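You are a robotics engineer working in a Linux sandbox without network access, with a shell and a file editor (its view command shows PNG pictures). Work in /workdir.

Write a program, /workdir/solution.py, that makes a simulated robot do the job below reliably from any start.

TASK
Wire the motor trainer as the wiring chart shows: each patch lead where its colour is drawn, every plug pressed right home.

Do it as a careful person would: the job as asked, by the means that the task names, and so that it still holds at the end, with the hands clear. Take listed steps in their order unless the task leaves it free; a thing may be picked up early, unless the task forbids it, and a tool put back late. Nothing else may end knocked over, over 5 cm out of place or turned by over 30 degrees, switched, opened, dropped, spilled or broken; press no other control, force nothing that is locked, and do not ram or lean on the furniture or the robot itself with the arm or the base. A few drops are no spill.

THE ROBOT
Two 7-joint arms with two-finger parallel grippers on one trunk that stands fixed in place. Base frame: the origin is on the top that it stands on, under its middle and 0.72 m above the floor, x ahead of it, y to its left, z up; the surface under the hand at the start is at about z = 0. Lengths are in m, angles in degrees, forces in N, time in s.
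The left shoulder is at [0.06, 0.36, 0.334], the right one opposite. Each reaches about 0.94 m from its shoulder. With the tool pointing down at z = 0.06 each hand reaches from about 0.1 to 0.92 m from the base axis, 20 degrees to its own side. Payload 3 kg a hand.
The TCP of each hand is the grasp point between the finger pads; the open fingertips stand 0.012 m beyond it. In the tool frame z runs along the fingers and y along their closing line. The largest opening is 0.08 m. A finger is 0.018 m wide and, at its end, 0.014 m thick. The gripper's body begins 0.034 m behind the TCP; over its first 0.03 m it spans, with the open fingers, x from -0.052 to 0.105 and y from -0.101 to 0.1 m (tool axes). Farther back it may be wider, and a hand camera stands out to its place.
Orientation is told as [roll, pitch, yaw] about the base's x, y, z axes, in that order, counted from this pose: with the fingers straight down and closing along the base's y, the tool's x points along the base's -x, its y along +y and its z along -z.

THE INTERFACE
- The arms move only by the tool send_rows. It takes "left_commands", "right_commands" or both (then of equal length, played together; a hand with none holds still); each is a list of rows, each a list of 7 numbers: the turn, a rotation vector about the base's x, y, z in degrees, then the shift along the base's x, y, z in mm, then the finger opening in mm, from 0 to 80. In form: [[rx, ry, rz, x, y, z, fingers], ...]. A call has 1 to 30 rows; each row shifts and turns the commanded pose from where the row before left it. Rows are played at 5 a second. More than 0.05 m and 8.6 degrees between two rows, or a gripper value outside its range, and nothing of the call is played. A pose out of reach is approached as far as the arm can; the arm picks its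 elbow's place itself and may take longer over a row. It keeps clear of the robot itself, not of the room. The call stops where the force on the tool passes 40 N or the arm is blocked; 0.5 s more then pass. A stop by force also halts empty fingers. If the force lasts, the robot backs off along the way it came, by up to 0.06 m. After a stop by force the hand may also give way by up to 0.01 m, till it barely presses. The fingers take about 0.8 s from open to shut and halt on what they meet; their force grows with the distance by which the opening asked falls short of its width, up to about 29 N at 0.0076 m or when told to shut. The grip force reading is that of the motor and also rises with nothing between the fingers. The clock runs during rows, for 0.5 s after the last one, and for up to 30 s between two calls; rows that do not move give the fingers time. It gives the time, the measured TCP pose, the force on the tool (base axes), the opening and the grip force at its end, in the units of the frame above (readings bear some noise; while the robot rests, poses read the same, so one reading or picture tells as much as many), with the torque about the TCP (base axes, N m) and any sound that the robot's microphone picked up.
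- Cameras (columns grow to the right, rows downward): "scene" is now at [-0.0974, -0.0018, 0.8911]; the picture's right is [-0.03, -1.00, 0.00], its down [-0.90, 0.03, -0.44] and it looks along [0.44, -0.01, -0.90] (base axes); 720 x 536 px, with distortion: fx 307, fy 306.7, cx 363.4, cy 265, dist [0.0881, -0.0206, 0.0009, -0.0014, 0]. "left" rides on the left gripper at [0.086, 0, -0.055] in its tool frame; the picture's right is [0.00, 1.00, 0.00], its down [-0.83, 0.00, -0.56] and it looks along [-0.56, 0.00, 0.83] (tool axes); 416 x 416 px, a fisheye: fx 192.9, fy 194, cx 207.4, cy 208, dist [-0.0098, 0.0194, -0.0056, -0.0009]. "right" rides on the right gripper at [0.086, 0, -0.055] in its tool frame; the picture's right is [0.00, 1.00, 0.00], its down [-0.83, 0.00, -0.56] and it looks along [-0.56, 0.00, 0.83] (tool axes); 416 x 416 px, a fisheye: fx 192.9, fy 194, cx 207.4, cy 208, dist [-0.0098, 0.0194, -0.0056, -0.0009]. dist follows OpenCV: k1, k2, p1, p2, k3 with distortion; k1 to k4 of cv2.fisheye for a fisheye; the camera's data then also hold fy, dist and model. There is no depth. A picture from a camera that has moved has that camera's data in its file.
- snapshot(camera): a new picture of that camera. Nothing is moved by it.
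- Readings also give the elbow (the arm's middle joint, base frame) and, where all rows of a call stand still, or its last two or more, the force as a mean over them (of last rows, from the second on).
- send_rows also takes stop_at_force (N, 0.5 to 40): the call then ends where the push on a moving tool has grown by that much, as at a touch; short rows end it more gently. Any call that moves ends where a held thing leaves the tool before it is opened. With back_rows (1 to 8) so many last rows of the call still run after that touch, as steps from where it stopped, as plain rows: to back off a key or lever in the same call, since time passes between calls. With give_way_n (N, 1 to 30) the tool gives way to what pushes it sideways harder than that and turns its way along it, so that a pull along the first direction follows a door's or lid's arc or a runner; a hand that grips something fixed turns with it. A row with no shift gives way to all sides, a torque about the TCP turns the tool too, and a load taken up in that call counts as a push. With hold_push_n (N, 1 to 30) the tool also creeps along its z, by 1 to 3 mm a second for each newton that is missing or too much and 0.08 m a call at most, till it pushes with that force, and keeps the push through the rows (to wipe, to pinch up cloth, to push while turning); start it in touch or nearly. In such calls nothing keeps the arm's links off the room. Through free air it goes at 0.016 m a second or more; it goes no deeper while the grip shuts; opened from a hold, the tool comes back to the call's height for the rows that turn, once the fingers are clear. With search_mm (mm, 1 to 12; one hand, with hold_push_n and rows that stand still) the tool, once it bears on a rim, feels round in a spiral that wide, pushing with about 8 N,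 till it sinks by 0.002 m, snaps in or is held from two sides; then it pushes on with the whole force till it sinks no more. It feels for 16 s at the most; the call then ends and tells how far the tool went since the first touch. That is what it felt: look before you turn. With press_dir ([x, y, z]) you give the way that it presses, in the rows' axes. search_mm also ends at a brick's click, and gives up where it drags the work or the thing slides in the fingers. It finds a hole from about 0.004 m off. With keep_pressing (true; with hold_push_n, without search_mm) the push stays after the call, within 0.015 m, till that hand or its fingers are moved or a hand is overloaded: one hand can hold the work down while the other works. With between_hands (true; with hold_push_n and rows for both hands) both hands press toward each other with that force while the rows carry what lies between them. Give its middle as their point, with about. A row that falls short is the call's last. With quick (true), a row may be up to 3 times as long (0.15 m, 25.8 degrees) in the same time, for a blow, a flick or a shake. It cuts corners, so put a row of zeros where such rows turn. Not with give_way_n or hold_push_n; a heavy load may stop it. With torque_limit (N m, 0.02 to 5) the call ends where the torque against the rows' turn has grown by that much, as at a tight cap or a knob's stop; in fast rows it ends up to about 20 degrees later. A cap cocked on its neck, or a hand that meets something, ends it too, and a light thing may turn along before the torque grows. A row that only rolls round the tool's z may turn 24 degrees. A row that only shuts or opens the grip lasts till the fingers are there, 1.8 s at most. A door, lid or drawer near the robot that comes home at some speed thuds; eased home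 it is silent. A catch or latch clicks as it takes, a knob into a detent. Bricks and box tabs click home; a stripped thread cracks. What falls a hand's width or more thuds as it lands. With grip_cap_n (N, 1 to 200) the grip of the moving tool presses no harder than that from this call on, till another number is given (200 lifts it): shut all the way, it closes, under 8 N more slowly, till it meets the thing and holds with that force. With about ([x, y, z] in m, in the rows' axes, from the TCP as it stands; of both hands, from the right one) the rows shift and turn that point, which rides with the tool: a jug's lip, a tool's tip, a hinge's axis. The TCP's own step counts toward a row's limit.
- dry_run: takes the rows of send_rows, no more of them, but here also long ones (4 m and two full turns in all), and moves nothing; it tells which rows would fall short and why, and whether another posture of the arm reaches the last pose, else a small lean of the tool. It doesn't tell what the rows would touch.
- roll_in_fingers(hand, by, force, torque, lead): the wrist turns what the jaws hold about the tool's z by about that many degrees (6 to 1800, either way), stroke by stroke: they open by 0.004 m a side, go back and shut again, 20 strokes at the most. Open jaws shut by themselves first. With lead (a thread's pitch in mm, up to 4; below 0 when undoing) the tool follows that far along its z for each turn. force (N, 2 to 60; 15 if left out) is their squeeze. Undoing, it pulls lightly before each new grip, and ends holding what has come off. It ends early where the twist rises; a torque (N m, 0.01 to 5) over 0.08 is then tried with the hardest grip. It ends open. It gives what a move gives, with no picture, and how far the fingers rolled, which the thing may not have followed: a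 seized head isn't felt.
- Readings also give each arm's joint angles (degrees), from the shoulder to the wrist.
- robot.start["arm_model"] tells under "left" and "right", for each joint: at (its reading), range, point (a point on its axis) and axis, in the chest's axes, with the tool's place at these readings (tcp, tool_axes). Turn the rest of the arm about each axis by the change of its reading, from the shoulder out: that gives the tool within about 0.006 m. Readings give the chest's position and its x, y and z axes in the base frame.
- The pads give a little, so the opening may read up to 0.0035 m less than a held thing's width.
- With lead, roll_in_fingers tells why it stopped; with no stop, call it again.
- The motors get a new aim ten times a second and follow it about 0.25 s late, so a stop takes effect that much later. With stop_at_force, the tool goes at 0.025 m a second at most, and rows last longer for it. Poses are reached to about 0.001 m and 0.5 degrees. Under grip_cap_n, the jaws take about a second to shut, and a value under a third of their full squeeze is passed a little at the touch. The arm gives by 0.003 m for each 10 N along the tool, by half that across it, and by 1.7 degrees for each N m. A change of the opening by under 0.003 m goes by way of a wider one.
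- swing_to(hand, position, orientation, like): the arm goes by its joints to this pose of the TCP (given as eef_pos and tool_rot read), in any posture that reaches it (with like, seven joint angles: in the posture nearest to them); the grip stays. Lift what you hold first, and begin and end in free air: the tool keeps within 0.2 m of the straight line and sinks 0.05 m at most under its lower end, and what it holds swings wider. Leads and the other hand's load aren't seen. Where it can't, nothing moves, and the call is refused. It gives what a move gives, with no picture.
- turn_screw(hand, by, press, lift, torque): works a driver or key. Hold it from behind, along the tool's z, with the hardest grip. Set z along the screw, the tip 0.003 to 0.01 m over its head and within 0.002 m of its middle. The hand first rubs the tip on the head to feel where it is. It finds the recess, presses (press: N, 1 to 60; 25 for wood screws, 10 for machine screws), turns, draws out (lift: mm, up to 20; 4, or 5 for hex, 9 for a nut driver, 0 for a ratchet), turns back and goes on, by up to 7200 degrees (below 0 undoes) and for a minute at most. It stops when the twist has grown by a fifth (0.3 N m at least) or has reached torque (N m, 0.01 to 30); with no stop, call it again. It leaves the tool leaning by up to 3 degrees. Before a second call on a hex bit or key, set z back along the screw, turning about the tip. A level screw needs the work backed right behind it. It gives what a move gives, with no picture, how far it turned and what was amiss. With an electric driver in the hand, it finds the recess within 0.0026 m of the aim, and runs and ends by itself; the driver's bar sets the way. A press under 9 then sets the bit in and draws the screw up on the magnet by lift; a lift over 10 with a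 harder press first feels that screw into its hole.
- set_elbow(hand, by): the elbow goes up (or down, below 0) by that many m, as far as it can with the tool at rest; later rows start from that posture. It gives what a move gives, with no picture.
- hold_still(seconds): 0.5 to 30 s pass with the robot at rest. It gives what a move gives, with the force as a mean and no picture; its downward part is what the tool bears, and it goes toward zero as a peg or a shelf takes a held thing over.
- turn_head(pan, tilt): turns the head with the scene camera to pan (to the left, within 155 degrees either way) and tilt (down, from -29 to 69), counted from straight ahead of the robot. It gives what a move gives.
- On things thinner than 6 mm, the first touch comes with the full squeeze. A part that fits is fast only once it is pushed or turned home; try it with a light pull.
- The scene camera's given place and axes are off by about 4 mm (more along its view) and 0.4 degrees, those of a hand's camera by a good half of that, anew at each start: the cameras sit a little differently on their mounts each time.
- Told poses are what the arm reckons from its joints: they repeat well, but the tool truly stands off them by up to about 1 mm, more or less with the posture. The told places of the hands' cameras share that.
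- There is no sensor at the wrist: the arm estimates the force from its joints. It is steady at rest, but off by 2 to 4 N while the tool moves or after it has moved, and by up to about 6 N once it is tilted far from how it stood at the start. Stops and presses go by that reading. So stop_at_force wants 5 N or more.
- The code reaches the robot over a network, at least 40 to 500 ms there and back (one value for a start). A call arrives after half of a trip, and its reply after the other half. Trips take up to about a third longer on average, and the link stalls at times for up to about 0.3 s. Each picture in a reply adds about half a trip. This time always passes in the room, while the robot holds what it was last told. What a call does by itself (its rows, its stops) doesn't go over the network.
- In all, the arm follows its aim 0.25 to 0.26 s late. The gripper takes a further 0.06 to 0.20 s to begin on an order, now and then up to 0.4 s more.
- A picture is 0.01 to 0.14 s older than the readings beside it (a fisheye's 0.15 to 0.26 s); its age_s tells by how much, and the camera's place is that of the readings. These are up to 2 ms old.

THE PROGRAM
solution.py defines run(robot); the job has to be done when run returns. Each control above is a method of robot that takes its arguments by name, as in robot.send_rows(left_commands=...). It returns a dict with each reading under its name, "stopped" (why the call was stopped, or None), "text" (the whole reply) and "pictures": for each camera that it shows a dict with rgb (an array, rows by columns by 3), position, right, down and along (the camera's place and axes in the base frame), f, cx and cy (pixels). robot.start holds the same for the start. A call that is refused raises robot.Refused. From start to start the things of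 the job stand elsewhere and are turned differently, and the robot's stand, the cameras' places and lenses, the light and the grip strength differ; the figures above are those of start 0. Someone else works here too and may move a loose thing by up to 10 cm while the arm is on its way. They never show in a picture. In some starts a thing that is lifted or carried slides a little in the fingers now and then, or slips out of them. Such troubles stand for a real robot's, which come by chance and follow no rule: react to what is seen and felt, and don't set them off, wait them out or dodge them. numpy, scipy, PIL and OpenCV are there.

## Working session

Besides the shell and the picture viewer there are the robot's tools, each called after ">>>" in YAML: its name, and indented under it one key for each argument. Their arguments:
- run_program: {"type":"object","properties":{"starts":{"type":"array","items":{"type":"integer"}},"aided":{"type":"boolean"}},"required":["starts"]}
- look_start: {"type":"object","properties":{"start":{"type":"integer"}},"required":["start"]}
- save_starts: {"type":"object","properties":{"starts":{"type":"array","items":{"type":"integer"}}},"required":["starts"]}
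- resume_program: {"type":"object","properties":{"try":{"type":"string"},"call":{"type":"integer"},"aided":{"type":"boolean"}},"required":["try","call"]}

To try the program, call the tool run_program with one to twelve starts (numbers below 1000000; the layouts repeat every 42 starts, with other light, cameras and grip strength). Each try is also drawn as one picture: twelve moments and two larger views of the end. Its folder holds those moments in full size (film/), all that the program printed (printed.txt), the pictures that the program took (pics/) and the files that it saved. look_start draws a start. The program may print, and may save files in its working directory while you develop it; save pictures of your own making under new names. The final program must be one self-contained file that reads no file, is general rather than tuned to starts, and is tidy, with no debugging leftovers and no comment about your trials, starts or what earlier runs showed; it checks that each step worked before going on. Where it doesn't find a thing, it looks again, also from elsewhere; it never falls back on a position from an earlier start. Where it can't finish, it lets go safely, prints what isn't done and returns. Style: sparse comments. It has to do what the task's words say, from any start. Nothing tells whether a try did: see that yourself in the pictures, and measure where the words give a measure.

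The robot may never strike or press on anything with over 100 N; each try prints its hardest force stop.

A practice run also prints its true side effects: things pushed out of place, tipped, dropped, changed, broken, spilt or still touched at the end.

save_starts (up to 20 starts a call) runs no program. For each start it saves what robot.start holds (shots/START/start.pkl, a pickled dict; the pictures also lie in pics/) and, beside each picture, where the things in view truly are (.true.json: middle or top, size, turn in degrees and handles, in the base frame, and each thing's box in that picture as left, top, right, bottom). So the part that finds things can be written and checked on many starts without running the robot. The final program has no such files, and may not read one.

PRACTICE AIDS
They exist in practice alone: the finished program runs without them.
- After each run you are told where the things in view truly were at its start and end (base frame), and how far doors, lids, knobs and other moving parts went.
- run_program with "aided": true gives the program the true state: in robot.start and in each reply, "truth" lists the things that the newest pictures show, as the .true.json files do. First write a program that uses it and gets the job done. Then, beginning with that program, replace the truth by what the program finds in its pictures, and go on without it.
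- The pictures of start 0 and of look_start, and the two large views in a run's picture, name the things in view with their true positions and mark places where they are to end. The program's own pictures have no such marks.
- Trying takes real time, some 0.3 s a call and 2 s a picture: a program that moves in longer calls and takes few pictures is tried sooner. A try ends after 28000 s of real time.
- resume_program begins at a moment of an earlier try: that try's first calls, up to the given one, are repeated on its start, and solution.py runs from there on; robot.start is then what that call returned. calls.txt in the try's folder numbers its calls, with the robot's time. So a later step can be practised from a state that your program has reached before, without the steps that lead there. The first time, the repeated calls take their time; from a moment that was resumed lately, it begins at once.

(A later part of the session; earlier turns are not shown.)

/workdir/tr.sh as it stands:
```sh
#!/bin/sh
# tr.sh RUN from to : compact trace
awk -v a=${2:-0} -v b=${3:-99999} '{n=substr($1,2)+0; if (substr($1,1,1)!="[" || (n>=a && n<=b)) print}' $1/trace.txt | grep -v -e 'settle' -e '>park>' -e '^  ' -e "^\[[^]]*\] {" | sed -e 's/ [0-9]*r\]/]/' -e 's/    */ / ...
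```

>>> run_program:
  starts: [0,2,3,4,5,9,12,14,16,18,22,27]

```text
start 0: the program ran to its end; ended at 1176 s after 740 calls; force stops 0; side effects: none; picture: runs/025_start0/film.png
truly, at the start (base frame, m): red patch lead middle [0.308, 0.2, 0.004]; red banana plug middle [0.213, 0.205, 0.006], turned -77.0 degrees; red banana plug middle [0.22, 0.176, 0.006], turned -77.0 degrees; black patch lead middle [0.439, 0.251, 0.003]; black banana plug middle [0.346, 0.259, 0.006], turned -85.0 degrees; black banana plug middle [0.348, 0.229, 0.006], turned -85.0 degrees; yellow patch lead middle [0.28, 0.226, 0.003]; yellow banana plug middle [0.212, 0.289, 0.006], turned -124.0 degrees; yellow banana plug middle [0.195, 0.264, 0.006], turned -124.0 degrees; blue patch lead middle [0.291, -0.125, 0.003]; blue banana plug middle [0.205, -0.088, 0.006], turned -87.0 degrees; blue banana plug middle [0.207, -0.118, 0.006], turned -87.0 degrees; green patch lead middle [0.464, -0.223, 0.003]; green banana plug middle [0.376, -0.189, 0.006], turned -102.0 degrees; green banana plug middle [0.37, -0.218, 0.006], turned -102.0 degrees; orange patch lead middle [0.39, -0.275, 0.002]
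truly, at the end (base frame, m): red patch lead middle [0.416, 0.111, 0.066]; red banana plug middle [0.425, 0.042, 0.045], turned -103.0 degrees; red banana plug middle [0.425, 0.098, 0.045], turned 30.0 degrees; black patch lead middle [0.406, 0.099, 0.076]; black banana plug middle [0.387, 0.098, 0.045], turned 28.0 degrees; black banana plug middle [0.381, 0.042, 0.045], turned -83.0 degrees; yellow patch lead middle [0.323, 0.074, 0.063]; yellow banana plug middle [0.329, 0.042, 0.046], turned 136.0 degrees; yellow banana plug middle [0.329, 0.098, 0.045], turned 135.0 degrees; blue patch lead middle [0.393, -0.039, 0.062]; blue banana plug middle [0.403, -0.002, 0.045], turned 13.0 degrees; blue banana plug middle [0.337, -0.064, 0.045], turned 28.0 degrees; green patch lead middle [0.412, -0.042, 0.065]; green banana plug middle [0.381, -0.064, 0.045], turned 166.0 degrees; green banana plug middle [0.355, -0.002, 0.045], turned -63.0 degrees; orange patch lead middle [0.336, 0.01, 0.058]
no room to take the blue plug
no room to take the blue plug

start 2: the program ran to its end; ended at 3622 s after 2193 calls; force stops 8, the hardest at 63 N; side effects: blue patch lead a on the floor; blue patch lead b on the floor; picture: runs/025_start2/film.png
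truly, at the start (base frame, m): red patch lead middle [0.325, 0.203, 0.003]; red banana plug middle [0.23, 0.202, 0.006], turned -74.0 degrees; red banana plug middle [0.238, 0.173, 0.006], turned -74.0 degrees; black patch lead middle [0.438, 0.288, 0.005]; black banana plug middle [0.347, 0.26, 0.006], turned -63.0 degrees; black banana plug middle [0.364, 0.233, 0.006], turned -65.0 degrees; yellow patch lead middle [0.494, 0.303, 0.004]; yellow banana plug middle [0.419, 0.361, 0.006], turned -123.0 degrees; yellow banana plug middle [0.403, 0.32, 0.006], turned -110.0 degrees; blue patch lead middle [0.436, -0.159, 0.004]; blue banana plug middle [0.346, -0.135, 0.006], turned -95.0 degrees; blue banana plug middle [0.343, -0.164, 0.006], turned -96.0 degrees; green patch lead middle [0.459, -0.173, 0.006]; green banana plug middle [0.375, -0.214, 0.006], turned -60.0 degrees; green banana plug middle [0.394, -0.241, 0.006], turned -51.0 degrees; orange patch lead middle [0.345, -0.242, 0.002]
truly, at the end (base frame, m): red patch lead middle [0.412, 0.08, 0.065]; red banana plug middle [0.425, 0.042, 0.045], turned -150.0 degrees; red banana plug middle [0.425, 0.098, 0.045], turned 161.0 degrees; black patch lead middle [0.368, 0.049, 0.058]; black banana plug middle [0.387, 0.098, 0.045], turned 151.0 degrees; black banana plug middle [0.381, 0.042, 0.045], turned -55.0 degrees; yellow patch lead middle [0.31, 0.077, 0.052]; yellow banana plug middle [0.329, 0.098, 0.046], turned 72.0 degrees; yellow banana plug middle [0.329, 0.042, 0.045], turned -176.0 degrees; blue patch lead middle [0.452, 0.775, -0.703]; green patch lead middle [0.388, -0.023, 0.057]; green banana plug middle [0.355, -0.002, 0.045], turned -23.0 degrees; green banana plug middle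 [0.381, -0.064, 0.045], turned -129.0 degrees; orange patch lead middle [0.304, 0.03, 0.054]; orange banana plug middle [0.293, -0.064, 0.045], turned -179.0 degrees; orange banana plug middle [0.291, 0.098, 0.045], turned -152.0 degrees
solution.py:1874: RuntimeWarning: Mean of empty slice.
  note('CROSS', a, b, TABLE[near & self.strewn[b]].mean(0))
  ret = um.true_divide(
solution.py:1875: RuntimeWarning: Mean of empty slice.
  self.look_from(*self.viewpoint(TABLE[near & self.strewn[b]].mean(0), away=0.13))
the green plug was missed
the green plug was missed
the green lead cannot be taken anywhere
the green lead cannot be taken anywhere
the fingers met something beside the green plug
the green plug was missed
the held plug does not reach the trainer
the black plug is not where it was
the black plug is not where it was
the black plug is not where it was
the green plug was missed
the green plug was missed
the black plug is not where it was
the orange plug is not where it was
the fingers met something beside the orange plug
the fingers met something beside the orange plug
the left arm did not get where it was sent
the held plug does not reach the trainer
the held plug does not reach the trainer
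no room to take the black plug
the held plug does not reach the trainer
the blue plug was missed
a plug slid in the fingers
no room to take the blue plug
no room to take the blue plug
the blue plug was missed
no room to take the blue plug
the blue plug could not be made out
the fingers met something beside the blue plug
no room to take the blue plug
no room to take the blue plug
the fingers met something beside the blue plug
no room to take the blue plug
the blue plug was missed
the blue plug was missed
the right arm did not get where it was sent
the fingers met something beside the blue plug
the blue plug is not where it was
the blue plug is not where it was
the blue lead cannot be taken anywhere
the blue lead cannot be taken anywhere
the blue lead cannot be taken anywhere
Not done: the blue lead does not join A and M2.

start 3: the program ran to its end; ended at 5449 s after 2860 calls; force stops 1, the hardest at 40 N; side effects: none; picture: runs/025_start3/film.png
truly, at the start (base frame, m): red patch lead middle [0.25, 0.145, 0.003]; red banana plug middle [0.18, 0.099, 0.006], turned -69.0 degrees; red banana plug middle [0.191, 0.071, 0.006], turned -69.0 degrees; black patch lead middle [0.325, 0.184, 0.003]; black banana plug middle [0.248, 0.234, 0.006], turned -119.0 degrees; black banana plug middle [0.234, 0.208, 0.006], turned -119.0 degrees; yellow patch lead middle [0.318, 0.275, 0.003]; yellow banana plug middle [0.251, 0.341, 0.006], turned -125.0 degrees; yellow banana plug middle [0.233, 0.316, 0.006], turned -125.0 degrees; blue patch lead middle [0.256, -0.12, 0.003]; blue banana plug middle [0.165, -0.093, 0.006], turned -87.0 degrees; blue banana plug middle [0.167, -0.123, 0.006], turned -87.0 degrees; green patch lead middle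 [0.349, -0.183, 0.003]; green banana plug middle [0.259, -0.157, 0.006], turned -97.0 degrees; green banana plug middle [0.255, -0.187, 0.006], turned -97.0 degrees; orange patch lead middle [0.502, -0.256, 0.002]
truly, at the end (base frame, m): red patch lead middle [0.428, 0.045, 0.064]; red banana plug middle [0.425, 0.098, 0.045], turned 72.0 degrees; red banana plug middle [0.425, 0.042, 0.045], turned -45.0 degrees; black patch lead middle [0.374, 0.031, 0.065]; black banana plug middle [0.381, 0.042, 0.045], turned 103.0 degrees; black banana plug middle [0.387, 0.098, 0.045], turned 71.0 degrees; yellow patch lead middle [0.304, 0.043, 0.061]; yellow banana plug middle [0.329, 0.098, 0.045], turned 63.0 degrees; yellow banana plug middle [0.329, 0.042, 0.045], turned -46.0 degrees; blue patch lead middle [0.357, -0.105, 0.048]; blue banana plug middle [0.337, -0.064, 0.045], turned -44.0 degrees; blue banana plug middle [0.382, -0.117, 0.008], turned 151.0 degrees; green patch lead middle [0.358, -0.008, 0.061]; green banana plug middle [0.355, -0.002, 0.045], turned 88.0 degrees; green banana plug middle [0.381, -0.064, 0.046], turned 12.0 degrees; orange patch lead middle [0.268, -0.206, 0.018]
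solution.py:1874: RuntimeWarning: Mean of empty slice.
  note('CROSS', a, b, TABLE[near & self.strewn[b]].mean(0))
  ret = um.true_divide(
solution.py:1875: RuntimeWarning: Mean of empty slice.
  self.look_from(*self.viewpoint(TABLE[near & self.strewn[b]].mean(0), away=0.13))
the held plug does not reach the trainer
the right arm did not get where it was sent
the fingers met something beside the blue plug
the fingers met something beside the blue plug
the fingers met something beside the blue plug
no room to take the blue plug
the blue plug could not be made out
the held plug does not reach the trainer
the orange plug did not go into socket COUNT
the fingers met something beside the orange plug
the held plug does not reach the trainer
the fingers met something beside the blue plug
no room to take the orange plug
the fingers met something beside the blue plug
the blue lead cannot be taken anywhere
the fingers met something beside the blue plug
the fingers met something beside the blue plug
the fingers met something beside the blue plug
the orange plug did not go into socket ENC
the fingers met something beside the orange plug
the orange plug did not go into socket ENC
the fingers met something beside the orange plug
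the orange plug was missed
the orange plug was missed
the fingers met something beside the orange plug
the orange plug did not go into socket ENC
the fingers met something beside the blue plug
the held plug does not reach the trainer
the held plug does not reach the trainer
the held plug does not reach the trainer
Not done: the orange lead does not join ENC and COUNT.
Not done: the blue lead does not join A and M2.

start 4: the program ran to its end; ended at 1394 s after 827 calls; force stops 0; side effects: none; picture: runs/025_start4/film.png
truly, at the start (base frame, m): red patch lead middle [0.307, 0.208, 0.003]; red banana plug middle [0.213, 0.202, 0.006], turned -77.0 degrees; red banana plug middle [0.22, 0.173, 0.006], turned -77.0 degrees; black patch lead middle [0.465, 0.24, 0.003]; black banana plug middle [0.411, 0.27, 0.006], turned -119.0 degrees; black banana plug middle [0.397, 0.244, 0.006], turned -119.0 degrees; yellow patch lead middle [0.368, 0.399, 0.003]; yellow banana plug middle [0.276, 0.385, 0.006], turned -72.0 degrees; yellow banana plug middle [0.285, 0.356, 0.006], turned -72.0 degrees; blue patch lead middle [0.368, -0.162, 0.003]; blue banana plug middle [0.279, -0.137, 0.006], turned -96.0 degrees; blue banana plug middle [0.275, -0.167, 0.006], turned -96.0 degrees; green patch lead middle [0.451, -0.237, 0.003]; green banana plug middle [0.369, -0.192, 0.006], turned -109.0 degrees; green banana plug middle [0.359, -0.22, 0.006], turned -109.0 degrees; orange patch lead middle [0.27, -0.158, 0.004]
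truly, at the end (base frame, m): red patch lead middle [0.393, 0.071, 0.062]; red banana plug middle [0.425, 0.042, 0.045], turned 66.0 degrees; red banana plug middle [0.425, 0.098, 0.045], turned 151.0 degrees; black patch lead middle [0.398, 0.067, 0.064]; black banana plug middle [0.381, 0.042, 0.045], turned 36.0 degrees; black banana plug middle [0.387, 0.098, 0.045], turned -107.0 degrees; yellow patch lead middle [0.299, 0.07, 0.06]; yellow banana plug middle [0.329, 0.042, 0.045], turned 18.0 degrees; yellow banana plug middle [0.329, 0.098, 0.046], turned -15.0 degrees; blue patch lead middle [0.383, -0.037, 0.065]; blue banana plug middle [0.403, -0.002, 0.045], turned -155.0 degrees; blue banana plug middle [0.337, -0.064, 0.045], turned 30.0 degrees; green patch lead middle [0.394, -0.053, 0.062]; green banana plug middle [0.355, -0.002, 0.045], turned -73.0 degrees; green banana plug middle [0.381, -0.064, 0.045], turned 152.0 degrees; orange patch lead middle [0.314, 0.001, 0.052]
the yellow plug could not be made out
the yellow plug could not be made out
the yellow plug was missed
no room to take the orange plug
no room to take the orange plug
the orange plug was missed

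start 5: the program ran to its end; ended at 2055 s after 1244 calls; force stops 1, the hardest at 40 N; side effects: none; picture: runs/025_start5/film.png
truly, at the start (base frame, m): red patch lead middle [0.251, 0.159, 0.003]; red banana plug middle [0.166, 0.12, 0.006], turned -58.0 degrees; red banana plug middle [0.182, 0.095, 0.006], turned -58.0 degrees; black patch lead middle [0.275, 0.174, 0.005]; black banana plug middle [0.193, 0.212, 0.006], turned -115.0 degrees; black banana plug middle [0.181, 0.185, 0.006], turned -115.0 degrees; yellow patch lead middle [0.468, 0.377, 0.003]; yellow banana plug middle [0.374, 0.38, 0.006], turned -83.0 degrees; yellow banana plug middle [0.378, 0.35, 0.006], turned -83.0 degrees; blue patch lead middle [0.36, -0.142, 0.003]; blue banana plug middle [0.267, -0.139, 0.006], turned -82.0 degrees; blue banana plug middle [0.271, -0.169, 0.006], turned -82.0 degrees; green patch lead middle [0.352, -0.197, 0.005]; green banana plug middle [0.261, -0.202, 0.006], turned -75.0 degrees; green banana plug middle [0.265, -0.236, 0.006], turned -75.0 degrees; orange patch lead middle [0.35, -0.23, 0.002]
truly, at the end (base frame, m): red patch lead middle [0.423, 0.113, 0.075]; red banana plug middle [0.425, 0.042, 0.045], turned -119.0 degrees; red banana plug middle [0.425, 0.098, 0.045], turned -27.0 degrees; black patch lead middle [0.362, 0.067, 0.062]; black banana plug middle [0.387, 0.098, 0.045], turned -121.0 degrees; black banana plug middle [0.381, 0.042, 0.045], turned 153.0 degrees; yellow patch lead middle [0.349, 0.069, 0.061]; yellow banana plug middle [0.329, 0.042, 0.045], turned 140.0 degrees; yellow banana plug middle [0.329, 0.098, 0.045], turned -170.0 degrees; blue patch lead middle [0.394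, -0.057, 0.059]; blue banana plug middle [0.337, -0.064, 0.045], turned 171.0 degrees; blue banana plug middle [0.403, -0.002, 0.045], turned -86.0 degrees; green patch lead middle [0.412, -0.031, 0.068]; green banana plug middle [0.381, -0.064, 0.045], turned 166.0 degrees; green banana plug middle [0.355, -0.002, 0.045], turned -45.0 degrees; orange patch lead middle [0.298, 0.033, 0.062]
the held plug does not reach the trainer
the fingers met something beside the black plug
the black lead cannot be taken anywhere
the black plug was missed
the black plug was missed
the black plug is not where it was
the black plug is not where it was
the black plug is not where it was
the black plug is not where it was
the black plug is not where it was
the black plug is not where it was
the fingers met something beside the black plug

start 9: the program ran to its end; ended at 1556 s after 878 calls; force stops 0; side effects: none; picture: runs/025_start9/film.png
truly, at the start (base frame, m): red patch lead middle [0.232, 0.17, 0.005]; red banana plug middle [0.174, 0.15, 0.006], turned -113.0 degrees; red banana plug middle [0.162, 0.123, 0.006], turned -113.0 degrees; black patch lead middle [0.224, 0.196, 0.003]; black banana plug middle [0.152, 0.256, 0.006], turned -121.0 degrees; black banana plug middle [0.137, 0.23, 0.006], turned -121.0 degrees; yellow patch lead middle [0.389, 0.391, 0.003]; yellow banana plug middle [0.305, 0.35, 0.006], turned -55.0 degrees; yellow banana plug middle [0.322, 0.326, 0.006], turned -55.0 degrees; blue patch lead middle [0.234, -0.123, 0.005]; blue banana plug middle [0.156, -0.092, 0.006], turned -57.0 degrees; blue banana plug middle [0.172, -0.117, 0.006], turned -57.0 degrees; green patch lead middle [0.231, -0.161, 0.003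]; green banana plug middle [0.138, -0.181, 0.006], turned -59.0 degrees; green banana plug middle [0.154, -0.207, 0.006], turned -59.0 degrees; orange patch lead middle [0.36, -0.341, 0.002]
truly, at the end (base frame, m): red patch lead middle [0.381, 0.076, 0.063]; red banana plug middle [0.375, 0.098, 0.045], turned 71.0 degrees; red banana plug middle [0.375, 0.042, 0.045], turned 44.0 degrees; black patch lead middle [0.357, 0.083, 0.059]; black banana plug middle [0.331, 0.042, 0.045], turned 99.0 degrees; black banana plug middle [0.337, 0.098, 0.045], turned 135.0 degrees; yellow patch lead middle [0.278, 0.074, 0.057]; yellow banana plug middle [0.279, 0.042, 0.045], turned -103.0 degrees; yellow banana plug middle [0.279, 0.098, 0.045], turned 50.0 degrees; blue patch lead middle [0.337, -0.025, 0.087]; blue banana plug middle [0.353, -0.002, 0.045], turned 53.0 degrees; blue banana plug middle [0.287, -0.064, 0.045], turned 47.0 degrees; green patch lead middle [0.329, -0.048, 0.071]; green banana plug middle [0.331, -0.064, 0.045], turned -160.0 degrees; green banana plug middle [0.305, -0.002, 0.046], turned 112.0 degrees; orange patch lead middle [0.285, -0.017, 0.071]
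the black plug is not where it was
the black plug is not where it was
the black plug is not where it was
no free way for the left arm

start 12: the program ran to its end; ended at 1045 s after 636 calls; force stops 0; side effects: none; picture: runs/025_start12/film.png
truly, at the start (base frame, m): red patch lead middle [0.263, 0.13, 0.027]; red banana plug middle [0.184, 0.097, 0.006], turned -63.0 degrees; red banana plug middle [0.198, 0.071, 0.006], turned -63.0 degrees; black patch lead middle [0.369, 0.266, 0.003]; black banana plug middle [0.276, 0.257, 0.006], turned -75.0 degrees; black banana plug middle [0.283, 0.228, 0.006], turned -75.0 degrees; yellow patch lead middle [0.442, 0.324, 0.003]; yellow banana plug middle [0.348, 0.329, 0.006], turned -84.0 degrees; yellow banana plug middle [0.351, 0.299, 0.006], turned -84.0 degrees; blue patch lead middle [0.241, -0.076, 0.003]; blue banana plug middle [0.185, -0.011, 0.006], turned -95.0 degrees; blue banana plug middle [0.182, -0.041, 0.006], turned -95.0 degrees; green patch lead middle [0.252, -0.194, 0.003]; green banana plug middle [0.179, -0.135, 0.006], turned -119.0 degrees; green banana plug middle [0.165, -0.161, 0.006], turned -119.0 degrees; orange patch lead middle [0.318, -0.294, 0.002]
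truly, at the end (base frame, m): red patch lead middle [0.416, 0.067, 0.066]; red banana plug middle [0.425, 0.042, 0.045], turned -33.0 degrees; red banana plug middle [0.425, 0.098, 0.045], turned 30.0 degrees; black patch lead middle [0.41, 0.063, 0.081]; black banana plug middle [0.381, 0.042, 0.045], turned -86.0 degrees; black banana plug middle [0.387, 0.098, 0.045], turned 148.0 degrees; yellow patch lead middle [0.349, 0.055, 0.059]; yellow banana plug middle [0.329, 0.042, 0.045], turned 136.0 degrees; yellow banana plug middle [0.329, 0.098, 0.045], turned -169.0 degrees; blue patch lead middle [0.397, -0.05, 0.066]; blue banana plug middle [0.337, -0.064, 0.045], turned -32.0 degrees; blue banana plug middle [0.403, -0.002, 0.045], turned -156.0 degrees; green patch lead middle [0.401, -0.015, 0.069]; green banana plug middle [0.355, -0.002, 0.046], turned 13.0 degrees; orange patch lead middle [0.321, -0.003, 0.054]; orange banana plug middle [0.291, 0.098, 0.045], turned -88.0 degrees

start 14: the program ran to its end; ended at 1547 s after 957 calls; force stops 2, the hardest at 137 N; side effects: none; picture: runs/025_start14/film.png
truly, at the start (base frame, m): red patch lead middle [0.28, 0.183, 0.003]; red banana plug middle [0.193, 0.148, 0.006], turned -58.0 degrees; red banana plug middle [0.208, 0.122, 0.006], turned -58.0 degrees; black patch lead middle [0.362, 0.27, 0.003]; black banana plug middle [0.269, 0.275, 0.006], turned -84.0 degrees; black banana plug middle [0.272, 0.245, 0.006], turned -84.0 degrees; yellow patch lead middle [0.333, 0.369, 0.003]; yellow banana plug middle [0.242, 0.348, 0.006], turned -68.0 degrees; yellow banana plug middle [0.254, 0.32, 0.006], turned -68.0 degrees; blue patch lead middle [0.278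, -0.119, 0.003]; blue banana plug middle [0.2, -0.074, 0.006], turned -79.0 degrees; blue banana plug middle [0.206, -0.104, 0.006], turned -79.0 degrees; green patch lead middle [0.47, -0.248, 0.003]; green banana plug middle [0.388, -0.203, 0.006], turned -110.0 degrees; green banana plug middle [0.378, -0.232, 0.006], turned -109.0 degrees; orange patch lead middle [0.351, -0.226, 0.002]
truly, at the end (base frame, m): red patch lead middle [0.466, 0.087, 0.065]; red banana plug middle [0.425, 0.042, 0.045], turned -116.0 degrees; red banana plug middle [0.425, 0.098, 0.046], turned 28.0 degrees; black patch lead middle [0.422, 0.092, 0.055]; black banana plug middle [0.381, 0.042, 0.045], turned -93.0 degrees; black banana plug middle [0.387, 0.098, 0.045], turned 24.0 degrees; yellow patch lead middle [0.311, 0.069, 0.088]; yellow banana plug middle [0.329, 0.098, 0.045], turned -103.0 degrees; yellow banana plug middle [0.329, 0.042, 0.045], turned -42.0 degrees; blue patch lead middle [0.364, -0.076, 0.068]; blue banana plug middle [0.403, -0.002, 0.045], turned -118.0 degrees; blue banana plug middle [0.337, -0.064, 0.045], turned 152.0 degrees; green patch lead middle [0.359, -0.045, 0.078]; green banana plug middle [0.355, -0.002, 0.045], turned 15.0 degrees; green banana plug middle [0.381, -0.064, 0.045], turned -30.0 degrees; orange patch lead middle [0.308, 0.003, 0.055]
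the green plug was not taken over
the fingers met something beside the green plug
the fingers met something beside the green plug
the hands met something
the left arm did not get where it was sent
the yellow lead cannot be taken anywhere
no room to take the yellow plug
the yellow lead cannot be taken anywhere
no free way for the left arm

start 16: the program ran to its end; ended at 1304 s after 862 calls; force stops 0; side effects: none; picture: runs/025_start16/film.png
truly, at the start (base frame, m): red patch lead middle [0.377, 0.243, 0.003]; red banana plug middle [0.283, 0.251, 0.006], turned -85.0 degrees; red banana plug middle [0.286, 0.221, 0.006], turned -85.0 degrees; black patch lead middle [0.243, 0.262, 0.003]; black banana plug middle [0.154, 0.261, 0.006], turned -92.0 degrees; black banana plug middle [0.153, 0.231, 0.006], turned -92.0 degrees; yellow patch lead middle [0.309, 0.352, 0.003]; yellow banana plug middle [0.216, 0.358, 0.006], turned -85.0 degrees; yellow banana plug middle [0.218, 0.329, 0.006], turned -85.0 degrees; blue patch lead middle [0.24, -0.012, 0.007]; blue banana plug middle [0.173, 0.017, 0.006], turned -58.0 degrees; blue banana plug middle [0.189, -0.009, 0.006], turned -58.0 degrees; green patch lead middle [0.306, -0.076, 0.003]; green banana plug middle [0.211, -0.079, 0.006], turned -67.0 degrees; green banana plug middle [0.223, -0.106, 0.006], turned -67.0 degrees; orange patch lead middle [0.284, -0.22, 0.002]
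truly, at the end (base frame, m): red patch lead middle [0.408, 0.127, 0.058]; red banana plug middle [0.425, 0.148, 0.045], turned 30.0 degrees; red banana plug middle [0.425, 0.092, 0.045], turned -67.0 degrees; black patch lead middle [0.39, 0.13, 0.065]; black banana plug middle [0.381, 0.092, 0.045], turned 74.0 degrees; black banana plug middle [0.387, 0.148, 0.045], turned 94.0 degrees; yellow patch lead middle [0.367, 0.107, 0.074]; yellow banana plug middle [0.329, 0.092, 0.045], turned 168.0 degrees; yellow banana plug middle [0.329, 0.148, 0.045], turned 28.0 degrees; blue patch lead middle [0.399, 0.009, 0.067]; blue banana plug middle [0.403, 0.048, 0.045], turned 1.0 degrees; blue banana plug middle [0.337, -0.014, 0.045], turned -73.0 degrees; green patch lead middle [0.384, 0.017, 0.061]; green banana plug middle [0.381, -0.014, 0.045], turned 125.0 degrees; green banana plug middle [0.355, 0.048, 0.045], turned 75.0 degrees; orange patch lead middle [0.339, 0.049, 0.076]
no room to take the black plug
the fingers met something beside the black plug
no room to take the green plug

start 18: the program ran to its end; ended at 1550 s after 924 calls; force stops 2, the hardest at 61 N; side effects: none; picture: runs/025_start18/film.png
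truly, at the start (base frame, m): red patch lead middle [0.231, 0.141, 0.003]; red banana plug middle [0.148, 0.112, 0.006], turned -74.0 degrees; red banana plug middle [0.156, 0.083, 0.006], turned -74.0 degrees; black patch lead middle [0.239, 0.226, 0.003]; black banana plug middle [0.151, 0.204, 0.006], turned -75.0 degrees; black banana plug middle [0.159, 0.175, 0.006], turned -75.0 degrees; yellow patch lead middle [0.328, 0.231, 0.003]; yellow banana plug middle [0.234, 0.231, 0.006], turned -81.0 degrees; yellow banana plug middle [0.239, 0.202, 0.006], turned -81.0 degrees; blue patch lead middle [0.299, -0.139, 0.003]; blue banana plug middle [0.206, -0.143, 0.006], turned -78.0 degrees; blue banana plug middle [0.212, -0.172, 0.006], turned -78.0 degrees; green patch lead middle [0.466, -0.221, 0.003]; green banana plug middle [0.377, -0.193, 0.006], turned -98.0 degrees; green banana plug middle [0.373, -0.222, 0.006], turned -98.0 degrees; orange patch lead middle [0.372, -0.261, 0.002]
truly, at the end (base frame, m): red patch lead middle [0.452, 0.055, 0.053]; red banana plug middle [0.425, 0.098, 0.045], turned -168.0 degrees; red banana plug middle [0.425, 0.042, 0.046], turned 51.0 degrees; black patch lead middle [0.403, 0.033, 0.065]; black banana plug middle [0.387, 0.098, 0.045], turned -164.0 degrees; black banana plug middle [0.381, 0.042, 0.045], turned 90.0 degrees; yellow patch lead middle [0.084, -0.222, 0.008]; yellow banana plug middle [0.147, -0.313, 0.009], turned -139.0 degrees; yellow banana plug middle [0.045, -0.215, 0.022], turned 3.0 degrees; blue patch lead middle [0.377, -0.053, 0.057]; blue banana plug middle [0.337, -0.064, 0.045], turned 30.0 degrees; blue banana plug middle [0.403, -0.002, 0.045], turned 2.0 degrees; green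 patch lead middle [0.352, -0.066, 0.066]; green banana plug middle [0.381, -0.064, 0.045], turned 166.0 degrees; green banana plug middle [0.355, -0.002, 0.045], turned -15.0 degrees; orange patch lead middle [0.32, 0.027, 0.06]
the held plug does not reach the trainer
the held plug does not reach the trainer
the yellow lead cannot be taken anywhere
the yellow lead cannot be taken anywhere
the yellow lead cannot be taken anywhere
the yellow lead cannot be taken anywhere
the yellow lead cannot be taken anywhere
the yellow lead cannot be taken anywhere
the yellow lead cannot be taken anywhere
the yellow lead cannot be taken anywhere
Not done: the yellow lead does not join IN and PWM.

start 22: the program ran to its end; ended at 1074 s after 653 calls; force stops 0; side effects: none; picture: runs/025_start22/film.png
truly, at the start (base frame, m): red patch lead middle [0.276, 0.165, 0.003]; red banana plug middle [0.187, 0.184, 0.006], turned -102.0 degrees; red banana plug middle [0.181, 0.155, 0.006], turned -102.0 degrees; black patch lead middle [0.276, 0.239, 0.003]; black banana plug middle [0.183, 0.251, 0.006], turned -88.0 degrees; black banana plug middle [0.184, 0.221, 0.006], turned -88.0 degrees; yellow patch lead middle [0.331, 0.318, 0.003]; yellow banana plug middle [0.241, 0.293, 0.006], turned -65.0 degrees; yellow banana plug middle [0.253, 0.266, 0.006], turned -65.0 degrees; blue patch lead middle [0.267, -0.12, 0.005]; blue banana plug middle [0.203, -0.05, 0.006], turned -113.0 degrees; blue banana plug middle [0.192, -0.077, 0.006], turned -113.0 degrees; green patch lead middle [0.272, -0.148, 0.003]; green banana plug middle [0.18, -0.165, 0.006], turned -70.0 degrees; green banana plug middle [0.19, -0.193, 0.006], turned -70.0 degrees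; orange patch lead middle [0.506, -0.361, 0.002]
truly, at the end (base frame, m): red patch lead middle [0.414, 0.056, 0.057]; red banana plug middle [0.425, 0.042, 0.045], turned 50.0 degrees; red banana plug middle [0.425, 0.098, 0.045], turned -152.0 degrees; black patch lead middle [0.413, 0.082, 0.064]; black banana plug middle [0.381, 0.042, 0.045], turned 124.0 degrees; black banana plug middle [0.387, 0.098, 0.045], turned 107.0 degrees; yellow patch lead middle [0.345, 0.082, 0.059]; yellow banana plug middle [0.329, 0.042, 0.045], turned 79.0 degrees; yellow banana plug middle [0.329, 0.098, 0.045], turned 164.0 degrees; blue patch lead middle [0.364, -0.017, 0.06]; blue banana plug middle [0.337, -0.064, 0.045], turned 31.0 degrees; blue banana plug middle [0.403, -0.002, 0.045], turned 38.0 degrees; green patch lead middle [0.386, -0.039, 0.064]; green banana plug middle [0.381, -0.064, 0.045], turned 124.0 degrees; green banana plug middle [0.355, -0.002, 0.045], turned 72.0 degrees; orange patch lead middle [0.345, 0.024, 0.067]

start 27: the program ran to its end; ended at 4623 s after 2775 calls; force stops 18, the hardest at 169 N; side effects: red patch lead a on the floor; red patch lead b on the floor; picture: runs/025_start27/film.png
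truly, at the start (base frame, m): red patch lead middle [0.223, 0.244, 0.003]; red banana plug middle [0.129, 0.242, 0.006], turned -79.0 degrees; red banana plug middle [0.135, 0.213, 0.006], turned -79.0 degrees; black patch lead middle [0.304, 0.273, 0.004]; black banana plug middle [0.211, 0.275, 0.006], turned -82.0 degrees; black banana plug middle [0.214, 0.245, 0.006], turned -81.0 degrees; yellow patch lead middle [0.366, 0.354, 0.003]; yellow banana plug middle [0.273, 0.366, 0.006], turned -89.0 degrees; yellow banana plug middle [0.274, 0.336, 0.006], turned -89.0 degrees; blue patch lead middle [0.181, -0.015, 0.003]; blue banana plug middle [0.117, 0.042, 0.006], turned -86.0 degrees; blue banana plug middle [0.119, 0.012, 0.006], turned -86.0 degrees; green patch lead middle [0.182, -0.093, 0.003]; green banana plug middle [0.088, -0.1, 0.006], turned -72.0 degrees; green banana plug middle [0.097, -0.129, 0.006], turned -72.0 degrees; orange patch lead middle [0.355, -0.305, 0.002]
truly, at the end (base frame, m): red banana plug middle [0.319, 1.119, -0.714], turned -158.0 degrees; black patch lead middle [0.366, 0.132, 0.065]; black banana plug middle [0.331, 0.092, 0.045], turned -71.0 degrees; black banana plug middle [0.337, 0.148, 0.046], turned 82.0 degrees; yellow patch lead middle [0.283, 0.093, 0.061]; yellow banana plug middle [0.279, 0.092, 0.045], turned -18.0 degrees; yellow banana plug middle [0.279, 0.148, 0.045], turned 135.0 degrees; blue patch lead middle [0.608, -0.04, 0.178]; green patch lead middle [0.348, 0.012, 0.068]; green banana plug middle [0.331, -0.014, 0.045], turned 72.0 degrees; green banana plug middle [0.305, 0.048, 0.045], turned 94.0 degrees; orange patch lead middle [0.251, 0.053, 0.05]; orange banana plug middle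 [0.243, -0.014, 0.045], turned 30.0 degrees; orange banana plug middle [0.241, 0.148, 0.045], turned 89.0 degrees; test motor middle [0.395, -0.825, 0.059], turned 0.0 degrees
the fingers met something beside the black plug
the green plug could not be made out
no room to let the yellow lead down
no room to take the yellow plug
no room to take the red plug
the left arm did not get where it was sent
the fingers met something beside the red plug
no free way for the right arm
the red lead cannot be taken anywhere
the left arm did not get where it was sent
no free way for the left arm
the hands met something
the hands met something
the hands met something
no free way for the left arm
the right arm did not get where it was sent
the hands met something
the hands met something
the blue lead cannot be taken anywhere
the fingers met something beside the red plug
no free way for the left arm
the blue lead cannot be taken anywhere
the blue lead cannot be taken anywhere
the hands met something
the left arm did not get where it was sent
the red plug is not where it was
the red plug was missed
the fingers met something beside the red plug
the hands met something
the fingers met something beside the red plug
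a plug slid in the fingers
the red lead cannot be taken anywhere
the red plug is not where it was
the red lead cannot be taken anywhere
the red lead cannot be taken anywhere
the red lead cannot be taken anywhere
the red lead cannot be taken anywhere
the red lead cannot be taken anywhere
the right arm did not get where it was sent
Not done: the red lead does not join +12 and V+.
Not done: the blue lead does not join A and M2.
```

```bash
cd /workdir; for s in 14 18 2 27 3 5; do echo == $s; grep -n "force on the tool passed\|blocked\|passe" runs/025_start$s/trace.txt | grep -v "press\|feel_home" | sed -e 's/ [0-9]*r\]/]/' -e 's/    */ /g' | cut -c1-230 | head -8; done
```

```text
== 14
827:[696 1130s] hand_over>grip l [0.4277, 0.0978, 0.4608] [-55, -25, -38] F [2.4, -0.1, 1.7] gap 0.0112 stopped in row 1 (left hand): the force on the tool passed its limit at 137 N (the reading
907:[752 1220s] locate>survey>swing><genexpr> l [0.6296, 0.5227, 0.1681] [-6, 12, 100] F [0.3, -0.2, 0.1] gap 0.0202 stopped (left hand): the force on the tool passed its limit at 40 N (the readings are from
== 18
492:[417 709s] recover>withdraw>line l [0.2138, 0.0237, 0.1761] [-2, 29, 62] F [13.2, 7.0, -10.6] gap 0.0165 stopped in row 2 (left hand): the force on the tool passed its limit at 43 N (the readings
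494:[418 710s] recover>withdraw>rise>line l [0.2182, 0.0265, 0.2087] [-3, 29, 62] F [-0.9, -0.7, 0.7] gap 0.0168 heard: pop stopped in row 3 (left hand): the force on the tool passed its limit at 61 N (the readings
== 2
863:[694 1125s] hand_over>park>swing><genexpr> l [0.4237, 0.0404, 0.2679] [-26, -30, -57] F [-3.8, -9.5, -10.5] gap 0.0225 stopped (left hand): the force on the tool passed its limit at 46 N (the readings are from
865:[695 1126s] recover>withdraw>line l [0.4164, 0.0434, 0.2699] [-26, -29, -57] F [-4.5, -8.1, -8.4] gap 0.0224 stopped in row 2 (left hand): the force on the tool passed its limit at 63 N (the readings
867:[696 1128s] recover>withdraw>park>swing><genexpr> l [0.4117, 0.0532, 0.2716] [-26, -28, -56] F [-3.7, -8.0, -11.0] gap 0.0225 stopped (left hand): the force on the tool passed its limit at 45 N (the readings are from
869:[697 1128s] recover>withdraw>rise>line l [0.4021, 0.0447, 0.2855] [-26, -28, -57] F [-4.5, -9.3, -14.8] gap 0.0224 stopped in row 2 (left hand): the force on the tool passed its limit at 52 N (the readings
871:[698 1130s] recover>withdraw>park>swing><genexpr> l [0.3999, 0.0616, 0.2767] [-26, -27, -55] F [-3.5, -11.3, -12.5] gap 0.0225 stopped (left hand): the force on the tool passed its limit at 44 N (the readings are from
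873:[699 1131s] recover>withdraw>line l [0.3991, 0.0569, 0.3302] [-26, -26, -55] F [0.7, 1.5, -2.0] gap 0.0252 heard: pop, thud stopped in row 4 (left hand): the force on the tool passed its limit at 42 N (the readings
== 27
853:[716 1233s] plug_anew>insert>sweep>through l [0.3544, 0.1505, 0.0773] [1, -22, 165] F [5.2, 5.5, -1.5] gap 0.0109 stopped in row 16 (left hand): the force on the tool passed its limit at 44 N (the reading
994:[824 1426s] hand_over>line l [0.3707, 0.032, 0.4369] [-9, -27, -59] F [8.3, 2.4, -5.3] gap 0.0223 stopped in row 3 (left hand): the force on the tool passed its limit at 56 N (the readings
996:[825 1428s] recover>withdraw>line l [0.3663, 0.0431, 0.4508] [-9, -26, -60] F [6.5, -0.9, -5.9] gap 0.025 stopped in row 2 (left hand): the force on the tool passed its limit at 50 N (the readings
998:[826 1430s] recover>withdraw>park>swing><genexpr> l [0.4339, 0.1395, 0.483] [-11, -24, -46] F [2.6, 1.8, -2.1] gap 0.0299 heard: rip stopped (left hand): the force on the tool passed its limit at 48 N (the readings are from
1013:[840 1459s] recover>withdraw>park>swing><genexpr> r [0.6123, -0.2033, 0.4722] [-14, 1, 93] F [-0.3, -3.7, -1.6] gap 0.0196 stopped (right hand): the force on the tool passed its limit at 40 N (the readings are fro
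1015:[841 1460s] recover>withdraw>park>swing><genexpr> r [0.6126, -0.2149, 0.4748] [-14, 1, 91] F [0.9, -4.0, -0.3] gap 0.0196 stopped (right hand): the force on the tool passed its limit at 40 N (the readings are fro
1017:[842 1461s] recover>withdraw>park>swing><genexpr> r [0.6127, -0.222, 0.4754] [-14, 1, 89] F [-1.8, -3.2, 0.1] gap 0.0196 stopped (right hand): the force on the tool passed its limit at 40 N (the readings are fro
1020:[844 1463s] recover>withdraw r [0.6128, -0.2272, 0.4768] [-14, 1, 88] F [-5.4, -3.9, -0.1] gap 0.0196 stopped (right hand): the force on the tool passed its limit at 40 N (the readings are fro
== 3
659:[545 970s] recover>withdraw>rise>line r [0.4188, -0.1733, 0.1646] [0, 11, 125] F [0.9, -2.2, 1.4] gap 0.0097 stopped in row 2 (right hand): the force on the tool passed its limit at 40 N (the reading
== 5
1346:[1116 1850s] pick>line l [0.4337, 0.143, 0.0489] [0, -5, -88] F [2.3, -0.6, 2.1] gap 0.0223 stopped in row 1 (left hand): the force on the tool passed its limit at 40 N (the readings
```

```bash
cd /workdir && grep -h -o "stopped in.*\|swing.*stopp.*" runs/025*/trace.txt | sed 's/[0-9.]\+/N/g' | cut -c1-100 | sort | uniq -c | sort -rn | head -20; for s in 14 18 2 27; do echo == $s; grep -v "^\[.*snap " runs/025_start$s/trace.txt | awk '{ if (match($0,/F \[[^]]*\]/)) { s=substr($0,RSTART+3,RLENGTH-4); split(s,a,","); f=sqrt(a[1]^2+a[2]^2+a[3]^2); if (f>25) print } }' | sed -e 's/ [0-9]*r\]/]/' -e 's/    */ /g' | cut -c1-200 | head -8; done
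```

```text
    313 stopped in row N (right hand): the force on the tool changed by as much as was asked; the 
    230 stopped in row N (left hand): the force on the tool changed by as much as was asked; the c
    225 stopped in row N (right hand): the force on the tool changed by as much as was asked; the
    165 stopped in row N (left hand): the force on the tool changed by as much as was asked; the 
     46 stopped in row N (left hand): it sank and bears again, or is held from two sides; the comm
     25 stopped in row N (right hand): it sank and bears again, or is held from two sides; the com
      9 stopped in row N (left hand): the force on the tool passed its limit at N N (the readings
      4 stopped in row N (right hand): the force on the tool passed its limit at N N (the reading
      3 swing><genexpr> r [N, -N, N] [N, N, -N] F [N, -N, -N] gap N stopped (right hand): the force on the t
      3 swing><genexpr> l [N, N, N] [-N, -N, -N] F [-N, -N, -N] gap N stopped (left hand): the force on the 
      2 swing><genexpr> r [N, -N, N] [-N, N, N] F [-N, -N, N] gap N stopped (right hand): the force on the t
      2 swing><genexpr> r [N, -N, N] [-N, N, N] F [-N, -N, -N] gap N stopped (right hand): the force on the 
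      2 stopped in row N (left hand): the force on the tool passed its limit at N N (the reading
      1 swing><genexpr> r [N, -N, N] [N, N, N] F [N, -N, N] gap N stopped (right hand): the arm was blocked;
      1 swing><genexpr> r [N, -N, N] [N, N, N] F [N, -N, N] gap N stopped (right hand): the arm was blocked 
      1 swing><genexpr> r [N, -N, N] [N, N, -N] F [-N, -N, N] gap N stopped (right hand): the force on the t
      1 swing><genexpr> r [N, -N, N] [N, N, -N] F [-N, -N, -N] gap N stopped (right hand): the force on the 
      1 swing><genexpr> r [N, -N, N] [-N, N, N] F [N, -N, -N] gap N stopped (right hand): the force on the t
      1 swing><genexpr> r [N, -N, N] [-N, -N, N] F [-N, -N, N] gap N stopped (right hand): the force on the 
      1 swing><genexpr> l [N, N, N] [-N, N, N] F [N, -N, N] gap N stopped (left hand): the force on the tool
== 14
[717 1171s] insert>let_go>line l [0.3043, 0.0955, 0.0989] [1, -16, 15] F [14.2, 3.7, -23.1] gap 0.0198 
== 18
== 2
== 27
```

```bash
cd /workdir && ./tr.sh runs/025_start14 672 756 200
```

```text
[673 1089s] snap 84 right insert>let_go
[673 1089s] ===== yellow
[674 1094s] locate>survey>swing><genexpr> r [0.3176, 0.2775, 0.1735] [11, 5, -18] F [0.9, -1.5, 0.5] gap 0.0202 
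[676 1095s] snap 85 right locate>survey
[676 1095s] yellow [(([0.2463, 0.3164, 0.0055]), ([-0.9245, -0.3812, -0.0002]), 0.58), (([0.2351, 0.3439, 0.0056]), ([-0.9233, -0.3842,  0.0027]), 0.55)] set()
[676 1095s] cost 2.8451901122409904 PWM
[677 1097s] aim_at>go_above>grip r [0.3178, 0.2774, 0.1736] [10, 6, -18] F [0.2, -1.1, 0.3] gap 0.0151 
[678 1099s] aim_at>go_above>swing><genexpr> r [0.3023, 0.2725, 0.1836] [10, 6, -17] F [0.1, -1.2, -1.1] gap 0.0151 
[679 1100s] aim_at>go_above>swing><genexpr> r [0.2357, 0.312, 0.0741] [0, 12, 22] F [1.1, -0.6, 0.4] gap 0.0151 
[681 1101s] snap 86 right aim_at
[682 1103s] pick>line r [0.2365, 0.3128, 0.0366] [0, 13, 22] F [-0.3, 0.5, 0.3] gap 0.0151 
[683 1104s] pick>line r [0.2361, 0.3124, 0.0144] [0, 13, 22] F [-0.8, 1.1, 0.2] gap 0.0151 
[684 1105s] pick>grip r [0.2361, 0.3123, 0.0142] [0, 13, 22] F [-0.6, 0.9, 0.1] gap 0.0029 
[685 1106s] pick>line r [0.2365, 0.3125, 0.0548] [0, 13, 22] F [-0.1, 0.8, -1.7] gap 0.0029 
[686 1110s] pick>rise>line r [0.2367, 0.312, 0.4407] [0, 13, 22] F [0.5, -0.3, -2.5] gap 0.0029 
[687 1113s] hand_over>swing><genexpr> r [0.411, 0.0739, 0.4516] [16, -27, 56] F [-1.9, -0.2, 0.7] gap 0.0029 
[688 1114s] hand_over>grip l [0.2079, 0.8948, 0.4126] [-2, 4, 60] F [1.0, -0.1, 1.2] gap 0.0256 
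[689 1118s] hand_over>swing><genexpr> l [0.4456, 0.2436, 0.5066] [-44, 3, -7] F [1.4, 0.6, 1.7] gap 0.0256 
[690 1119s] hand_over>swing><genexpr> l [0.4425, 0.1417, 0.5048] [-48, 5, -15] F [-0.2, 1.5, 0.4] gap 0.0256 
[692 1120s] snap 87 left hand_over
[692 1120s] in hand [ 0.0043  0.0006 -0.0038] 0.795831344124702
[692 1120s] roll -50
[693 1122s] hand_over>line l [0.4453, 0.1454, 0.4938] [-55, -26, -39] F [0.1, -0.1, 1.5] gap 0.0256 
[694 1123s] hand_over>line l [0.4364, 0.1235, 0.4793] [-55, -26, -39] F [2.7, 2.6, 0.9] gap 0.0259 
[695 1125s] hand_over>line l [0.4256, 0.0976, 0.4622] [-55, -26, -39] F [1.7, 2.0, 1.0] gap 0.0256 
[696 1130s] hand_over>grip l [0.4277, 0.0978, 0.4608] [-55, -25, -38] F [2.4, -0.1, 1.7] gap 0.0112 the force on the tool passed its limit at 137 N (the reading
[697 1131s] hand_over>grip r [0.4127, 0.0735, 0.45] [16, -27, 55] F [-0.4, 0.5, -1.1] gap 0.0216 
[698 1132s] hand_over>line r [0.4114, 0.0428, 0.5012] [16, -27, 55] F [0.1, -0.4, -1.0] gap 0.0216 
[701 1142s] insert>trail>swing><genexpr> l [0.4661, 0.3358, 0.4401] [0, -15, 15] F [0.6, -2.6, -0.2] gap 0.0112 
[702 1149s] insert>trail>through l [0.3366, 0.1116, 0.126] [0, -15, 15] F [0.5, 0.0, 0.8] gap 0.0112 
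[703 1150s] insert>trail>through l [0.3285, 0.0973, 0.1371] [0, -15, 15] F [-1.1, 0.8, -1.3] gap 0.0112 
[704 1151s] insert>feel_home>line l [0.3273, 0.0983, 0.0856] [0, -15, 15] F [-1.3, 0.0, 1.8] gap 0.0112 
[705 1151s] snap 88 left insert>feel_home
[706 1152s] insert>feel_home>line l [0.3143, 0.0934, 0.086] [0, -15, 15] F [-1.6, 1.1, -0.3] gap 0.0112 
[707 1155s] insert>feel_home>line l [0.3144, 0.0936, 0.0711] [0, -15, 15] F [-1.1, -0.4, 0.7] gap 0.0112 the force on the tool changed by as much as was asked; the 
[708 1156s] insert>feel_home>line l [0.3142, 0.0937, 0.0785] [0, -15, 15] F [-0.1, 0.5, -1.0] gap 0.0112 
[709 1157s] insert>feel_home>line l [0.3403, 0.0929, 0.0843] [0, -15, 15] F [-1.0, -0.7, 0.3] gap 0.0112 
[710 1160s] insert>feel_home>line l [0.3402, 0.093, 0.0709] [0, -15, 15] F [0.0, -0.7, 2.0] gap 0.0112 the force on the tool changed by as much as was asked; the 
[711 1160s] insert>feel_home>line l [0.34, 0.0928, 0.0792] [0, -15, 15] F [-0.2, 0.6, -0.6] gap 0.0112 
[711 1160s] felt [-0.0009 -0.0011]
[712 1161s] insert>press>line l [0.3269, 0.0982, 0.0773] [0, -15, 15] F [0.7, 1.5, 1.5] gap 0.0112 
[713 1163s] insert>press>line l [0.3273, 0.098, 0.0706] [0, -15, 15] F [0.6, -0.7, 2.5] gap 0.0112 the force on the tool changed by as much as was asked; the c
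[713 1163s] short [-0. 0.0002  0.0157] False
[714 1168s] insert>press l [0.3295, 0.0981, 0.0551] [0, -16, 15] F [0.4, -0.2, 1.2] gap 0.0112 heard: snap it sank and bears again, or is held from two sides; the comm
[714 1168s] short [0.0022 0.0003 0.0002] True
[715 1169s] insert>let_go>grip l [0.3294, 0.0983, 0.0554] [0, -16, 15] F [0.4, 1.9, 1.6] gap 0.0198 
[716 1170s] insert>let_go>line l [0.3294, 0.0987, 0.0787] [0, -16, 15] F [-0.3, 1.7, -6.0] gap 0.0198 
[717 1171s] insert>let_go>line l [0.3043, 0.0955, 0.0989] [1, -16, 15] F [14.2, 3.7, -23.1] gap 0.0198 
[717 1171s] TROUBLE the left arm did not get where it was sent
[718 1172s] recover>withdraw>line l [0.2884, 0.0866, 0.156] [0, -16, 15] F [0.6, 0.0, -0.5] gap 0.0202 heard: pop 
[718 1172s] TROUBLE the left arm did not get where it was sent
[719 1174s] recover>withdraw>rise>line l [0.2881, 0.087, 0.2596] [0, -16, 15] F [0.3, 0.7, -1.7] gap 0.0202 
[722 1182s] inspect>swing><genexpr> l [0.3857, 0.265, 0.2508] [-33, -1, 3] F [1.0, -0.1, 1.0] gap 0.0202 
[723 1183s] inspect>swing><genexpr> l [0.4027, 0.1106, 0.186] [-31, 2, -2] F [0.5, 0.8, 1.0] gap 0.0202 
[725 1184s] snap 89 left inspect
[726 1187s] inspect>swing><genexpr> l [0.3195, -0.0219, 0.1871] [22, 1, -36] F [-0.5, -0.2, -0.5] gap 0.0202 
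[728 1188s] snap 90 left inspect
[729 1190s] inspect>swing><genexpr> l [0.3928, -0.0279, 0.1894] [20, 4, 33] F [0.0, 0.4, 1.0] gap 0.0202 
[731 1191s] snap 91 left inspect
[731 1191s] +12 red 0.4 0 2.11
[731 1191s] V+ red 0.45 0 2.23
[731 1191s] COUNT orange 0.37 2 1.48
[731 1191s] ENC orange 0.43 1 1.72
[731 1191s] IN yellow -0.51 13 2.49
[731 1191s] PWM yellow -0.42 0 1.49
[731 1191s] B green 0.32 1 2.49
[731 1191s] M1 green 0.6 0 1.53
[731 1191s] A blue 0.42 1 2.32
[731 1191s] M2 blue 0.32 1 1.47
[731 1191s] 0 V black 0.39 0 1.31
[731 1191s] GND black 0.14 0 2.41
[731 1191s] ===== yellow
[732 1194s] locate>survey>swing><genexpr> l [0.498, 0.2923, 0.1687] [-2, 12, 15] F [-0.1, -1.2, 0.6] gap 0.0202 
[734 1195s] snap 92 left locate>survey
[734 1195s] yellow [(([0.6642, 0.3058, 0.006 ]), ([ 0.9998, -0.0088,  0.0162]), 0.67), (([0.6762, 0.3369, 0.0055]), ([-0.8722,  0.4891, -0.0019]), 0.56)] set()
[734 1195s] cost inf None
[735 1198s] drag_by_cord>survey>swing><genexpr> l [0.5241, 0.2497, 0.1509] [0, 12, -1] F [0.8, 0.6, 0.7] gap 0.0202 
[737 1198s] snap 93 left drag_by_cord>survey
[738 1200s] drag_by_cord>survey>swing><genexpr> l [0.4564, 0.2107, 0.1484] [16, 1, 7] F [1.5, 0.2, 1.8] gap 0.0202 
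[740 1201s] snap 94 left drag_by_cord>survey
[741 1204s] drag_by_cord>survey>swing><genexpr> l [0.4586, 0.3085, 0.1512] [-21, -1, 9] F [-0.3, -0.1, 0.6] gap 0.0202 
[743 1205s] snap 95 left drag_by_cord>survey
[743 1205s] TROUBLE the yellow lead cannot be taken anywhere
[744 1207s] recover>withdraw>line l [0.4553, 0.3263, 0.1986] [-21, -1, 9] F [0.4, 0.0, -0.4] gap 0.0202 
[745 1208s] recover>withdraw>rise>line l [0.4548, 0.3259, 0.2599] [-20, -1, 9] F [0.2, -1.1, -1.1] gap 0.0202 
[746 1211s] ===== yellow
[747 1215s] locate>survey>swing><genexpr> l [0.63, 0.4391, 0.1994] [-13, 8, 87] F [0.3, 0.6, 1.1] gap 0.0202 
[748 1216s] locate>survey>swing><genexpr> l [0.6325, 0.404, 0.1683] [-13, 8, 87] F [0.0, -0.4, -0.2] gap 0.0202 
[750 1217s] snap 96 left locate>survey
[751 1219s] locate>survey>swing><genexpr> l [0.6293, 0.4597, 0.1734] [-9, 11, 95] F [-0.4, -0.2, 0.6] gap 0.0202 
[752 1220s] locate>survey>swing><genexpr> l [0.6296, 0.5227, 0.1681] [-6, 12, 100] F [0.3, -0.2, 0.1] gap 0.0202 stopped (left hand): the force on the tool passed its limit at 40 N (the readings are f
[752 1220s] TROUBLE the left arm did not get where it was sent
[753 1222s] locate>survey>swing><genexpr> l [0.6285, 0.5007, 0.2205] [-11, 3, 61] F [0.0, -0.2, -0.2] gap 0.0202 
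[754 1224s] locate>survey>swing><genexpr> l [0.6849, 0.4837, 0.1934] [-7, -9, 11] F [0.2, 1.1, 2.2] gap 0.0202 
[756 1225s] snap 97 left locate>survey
```

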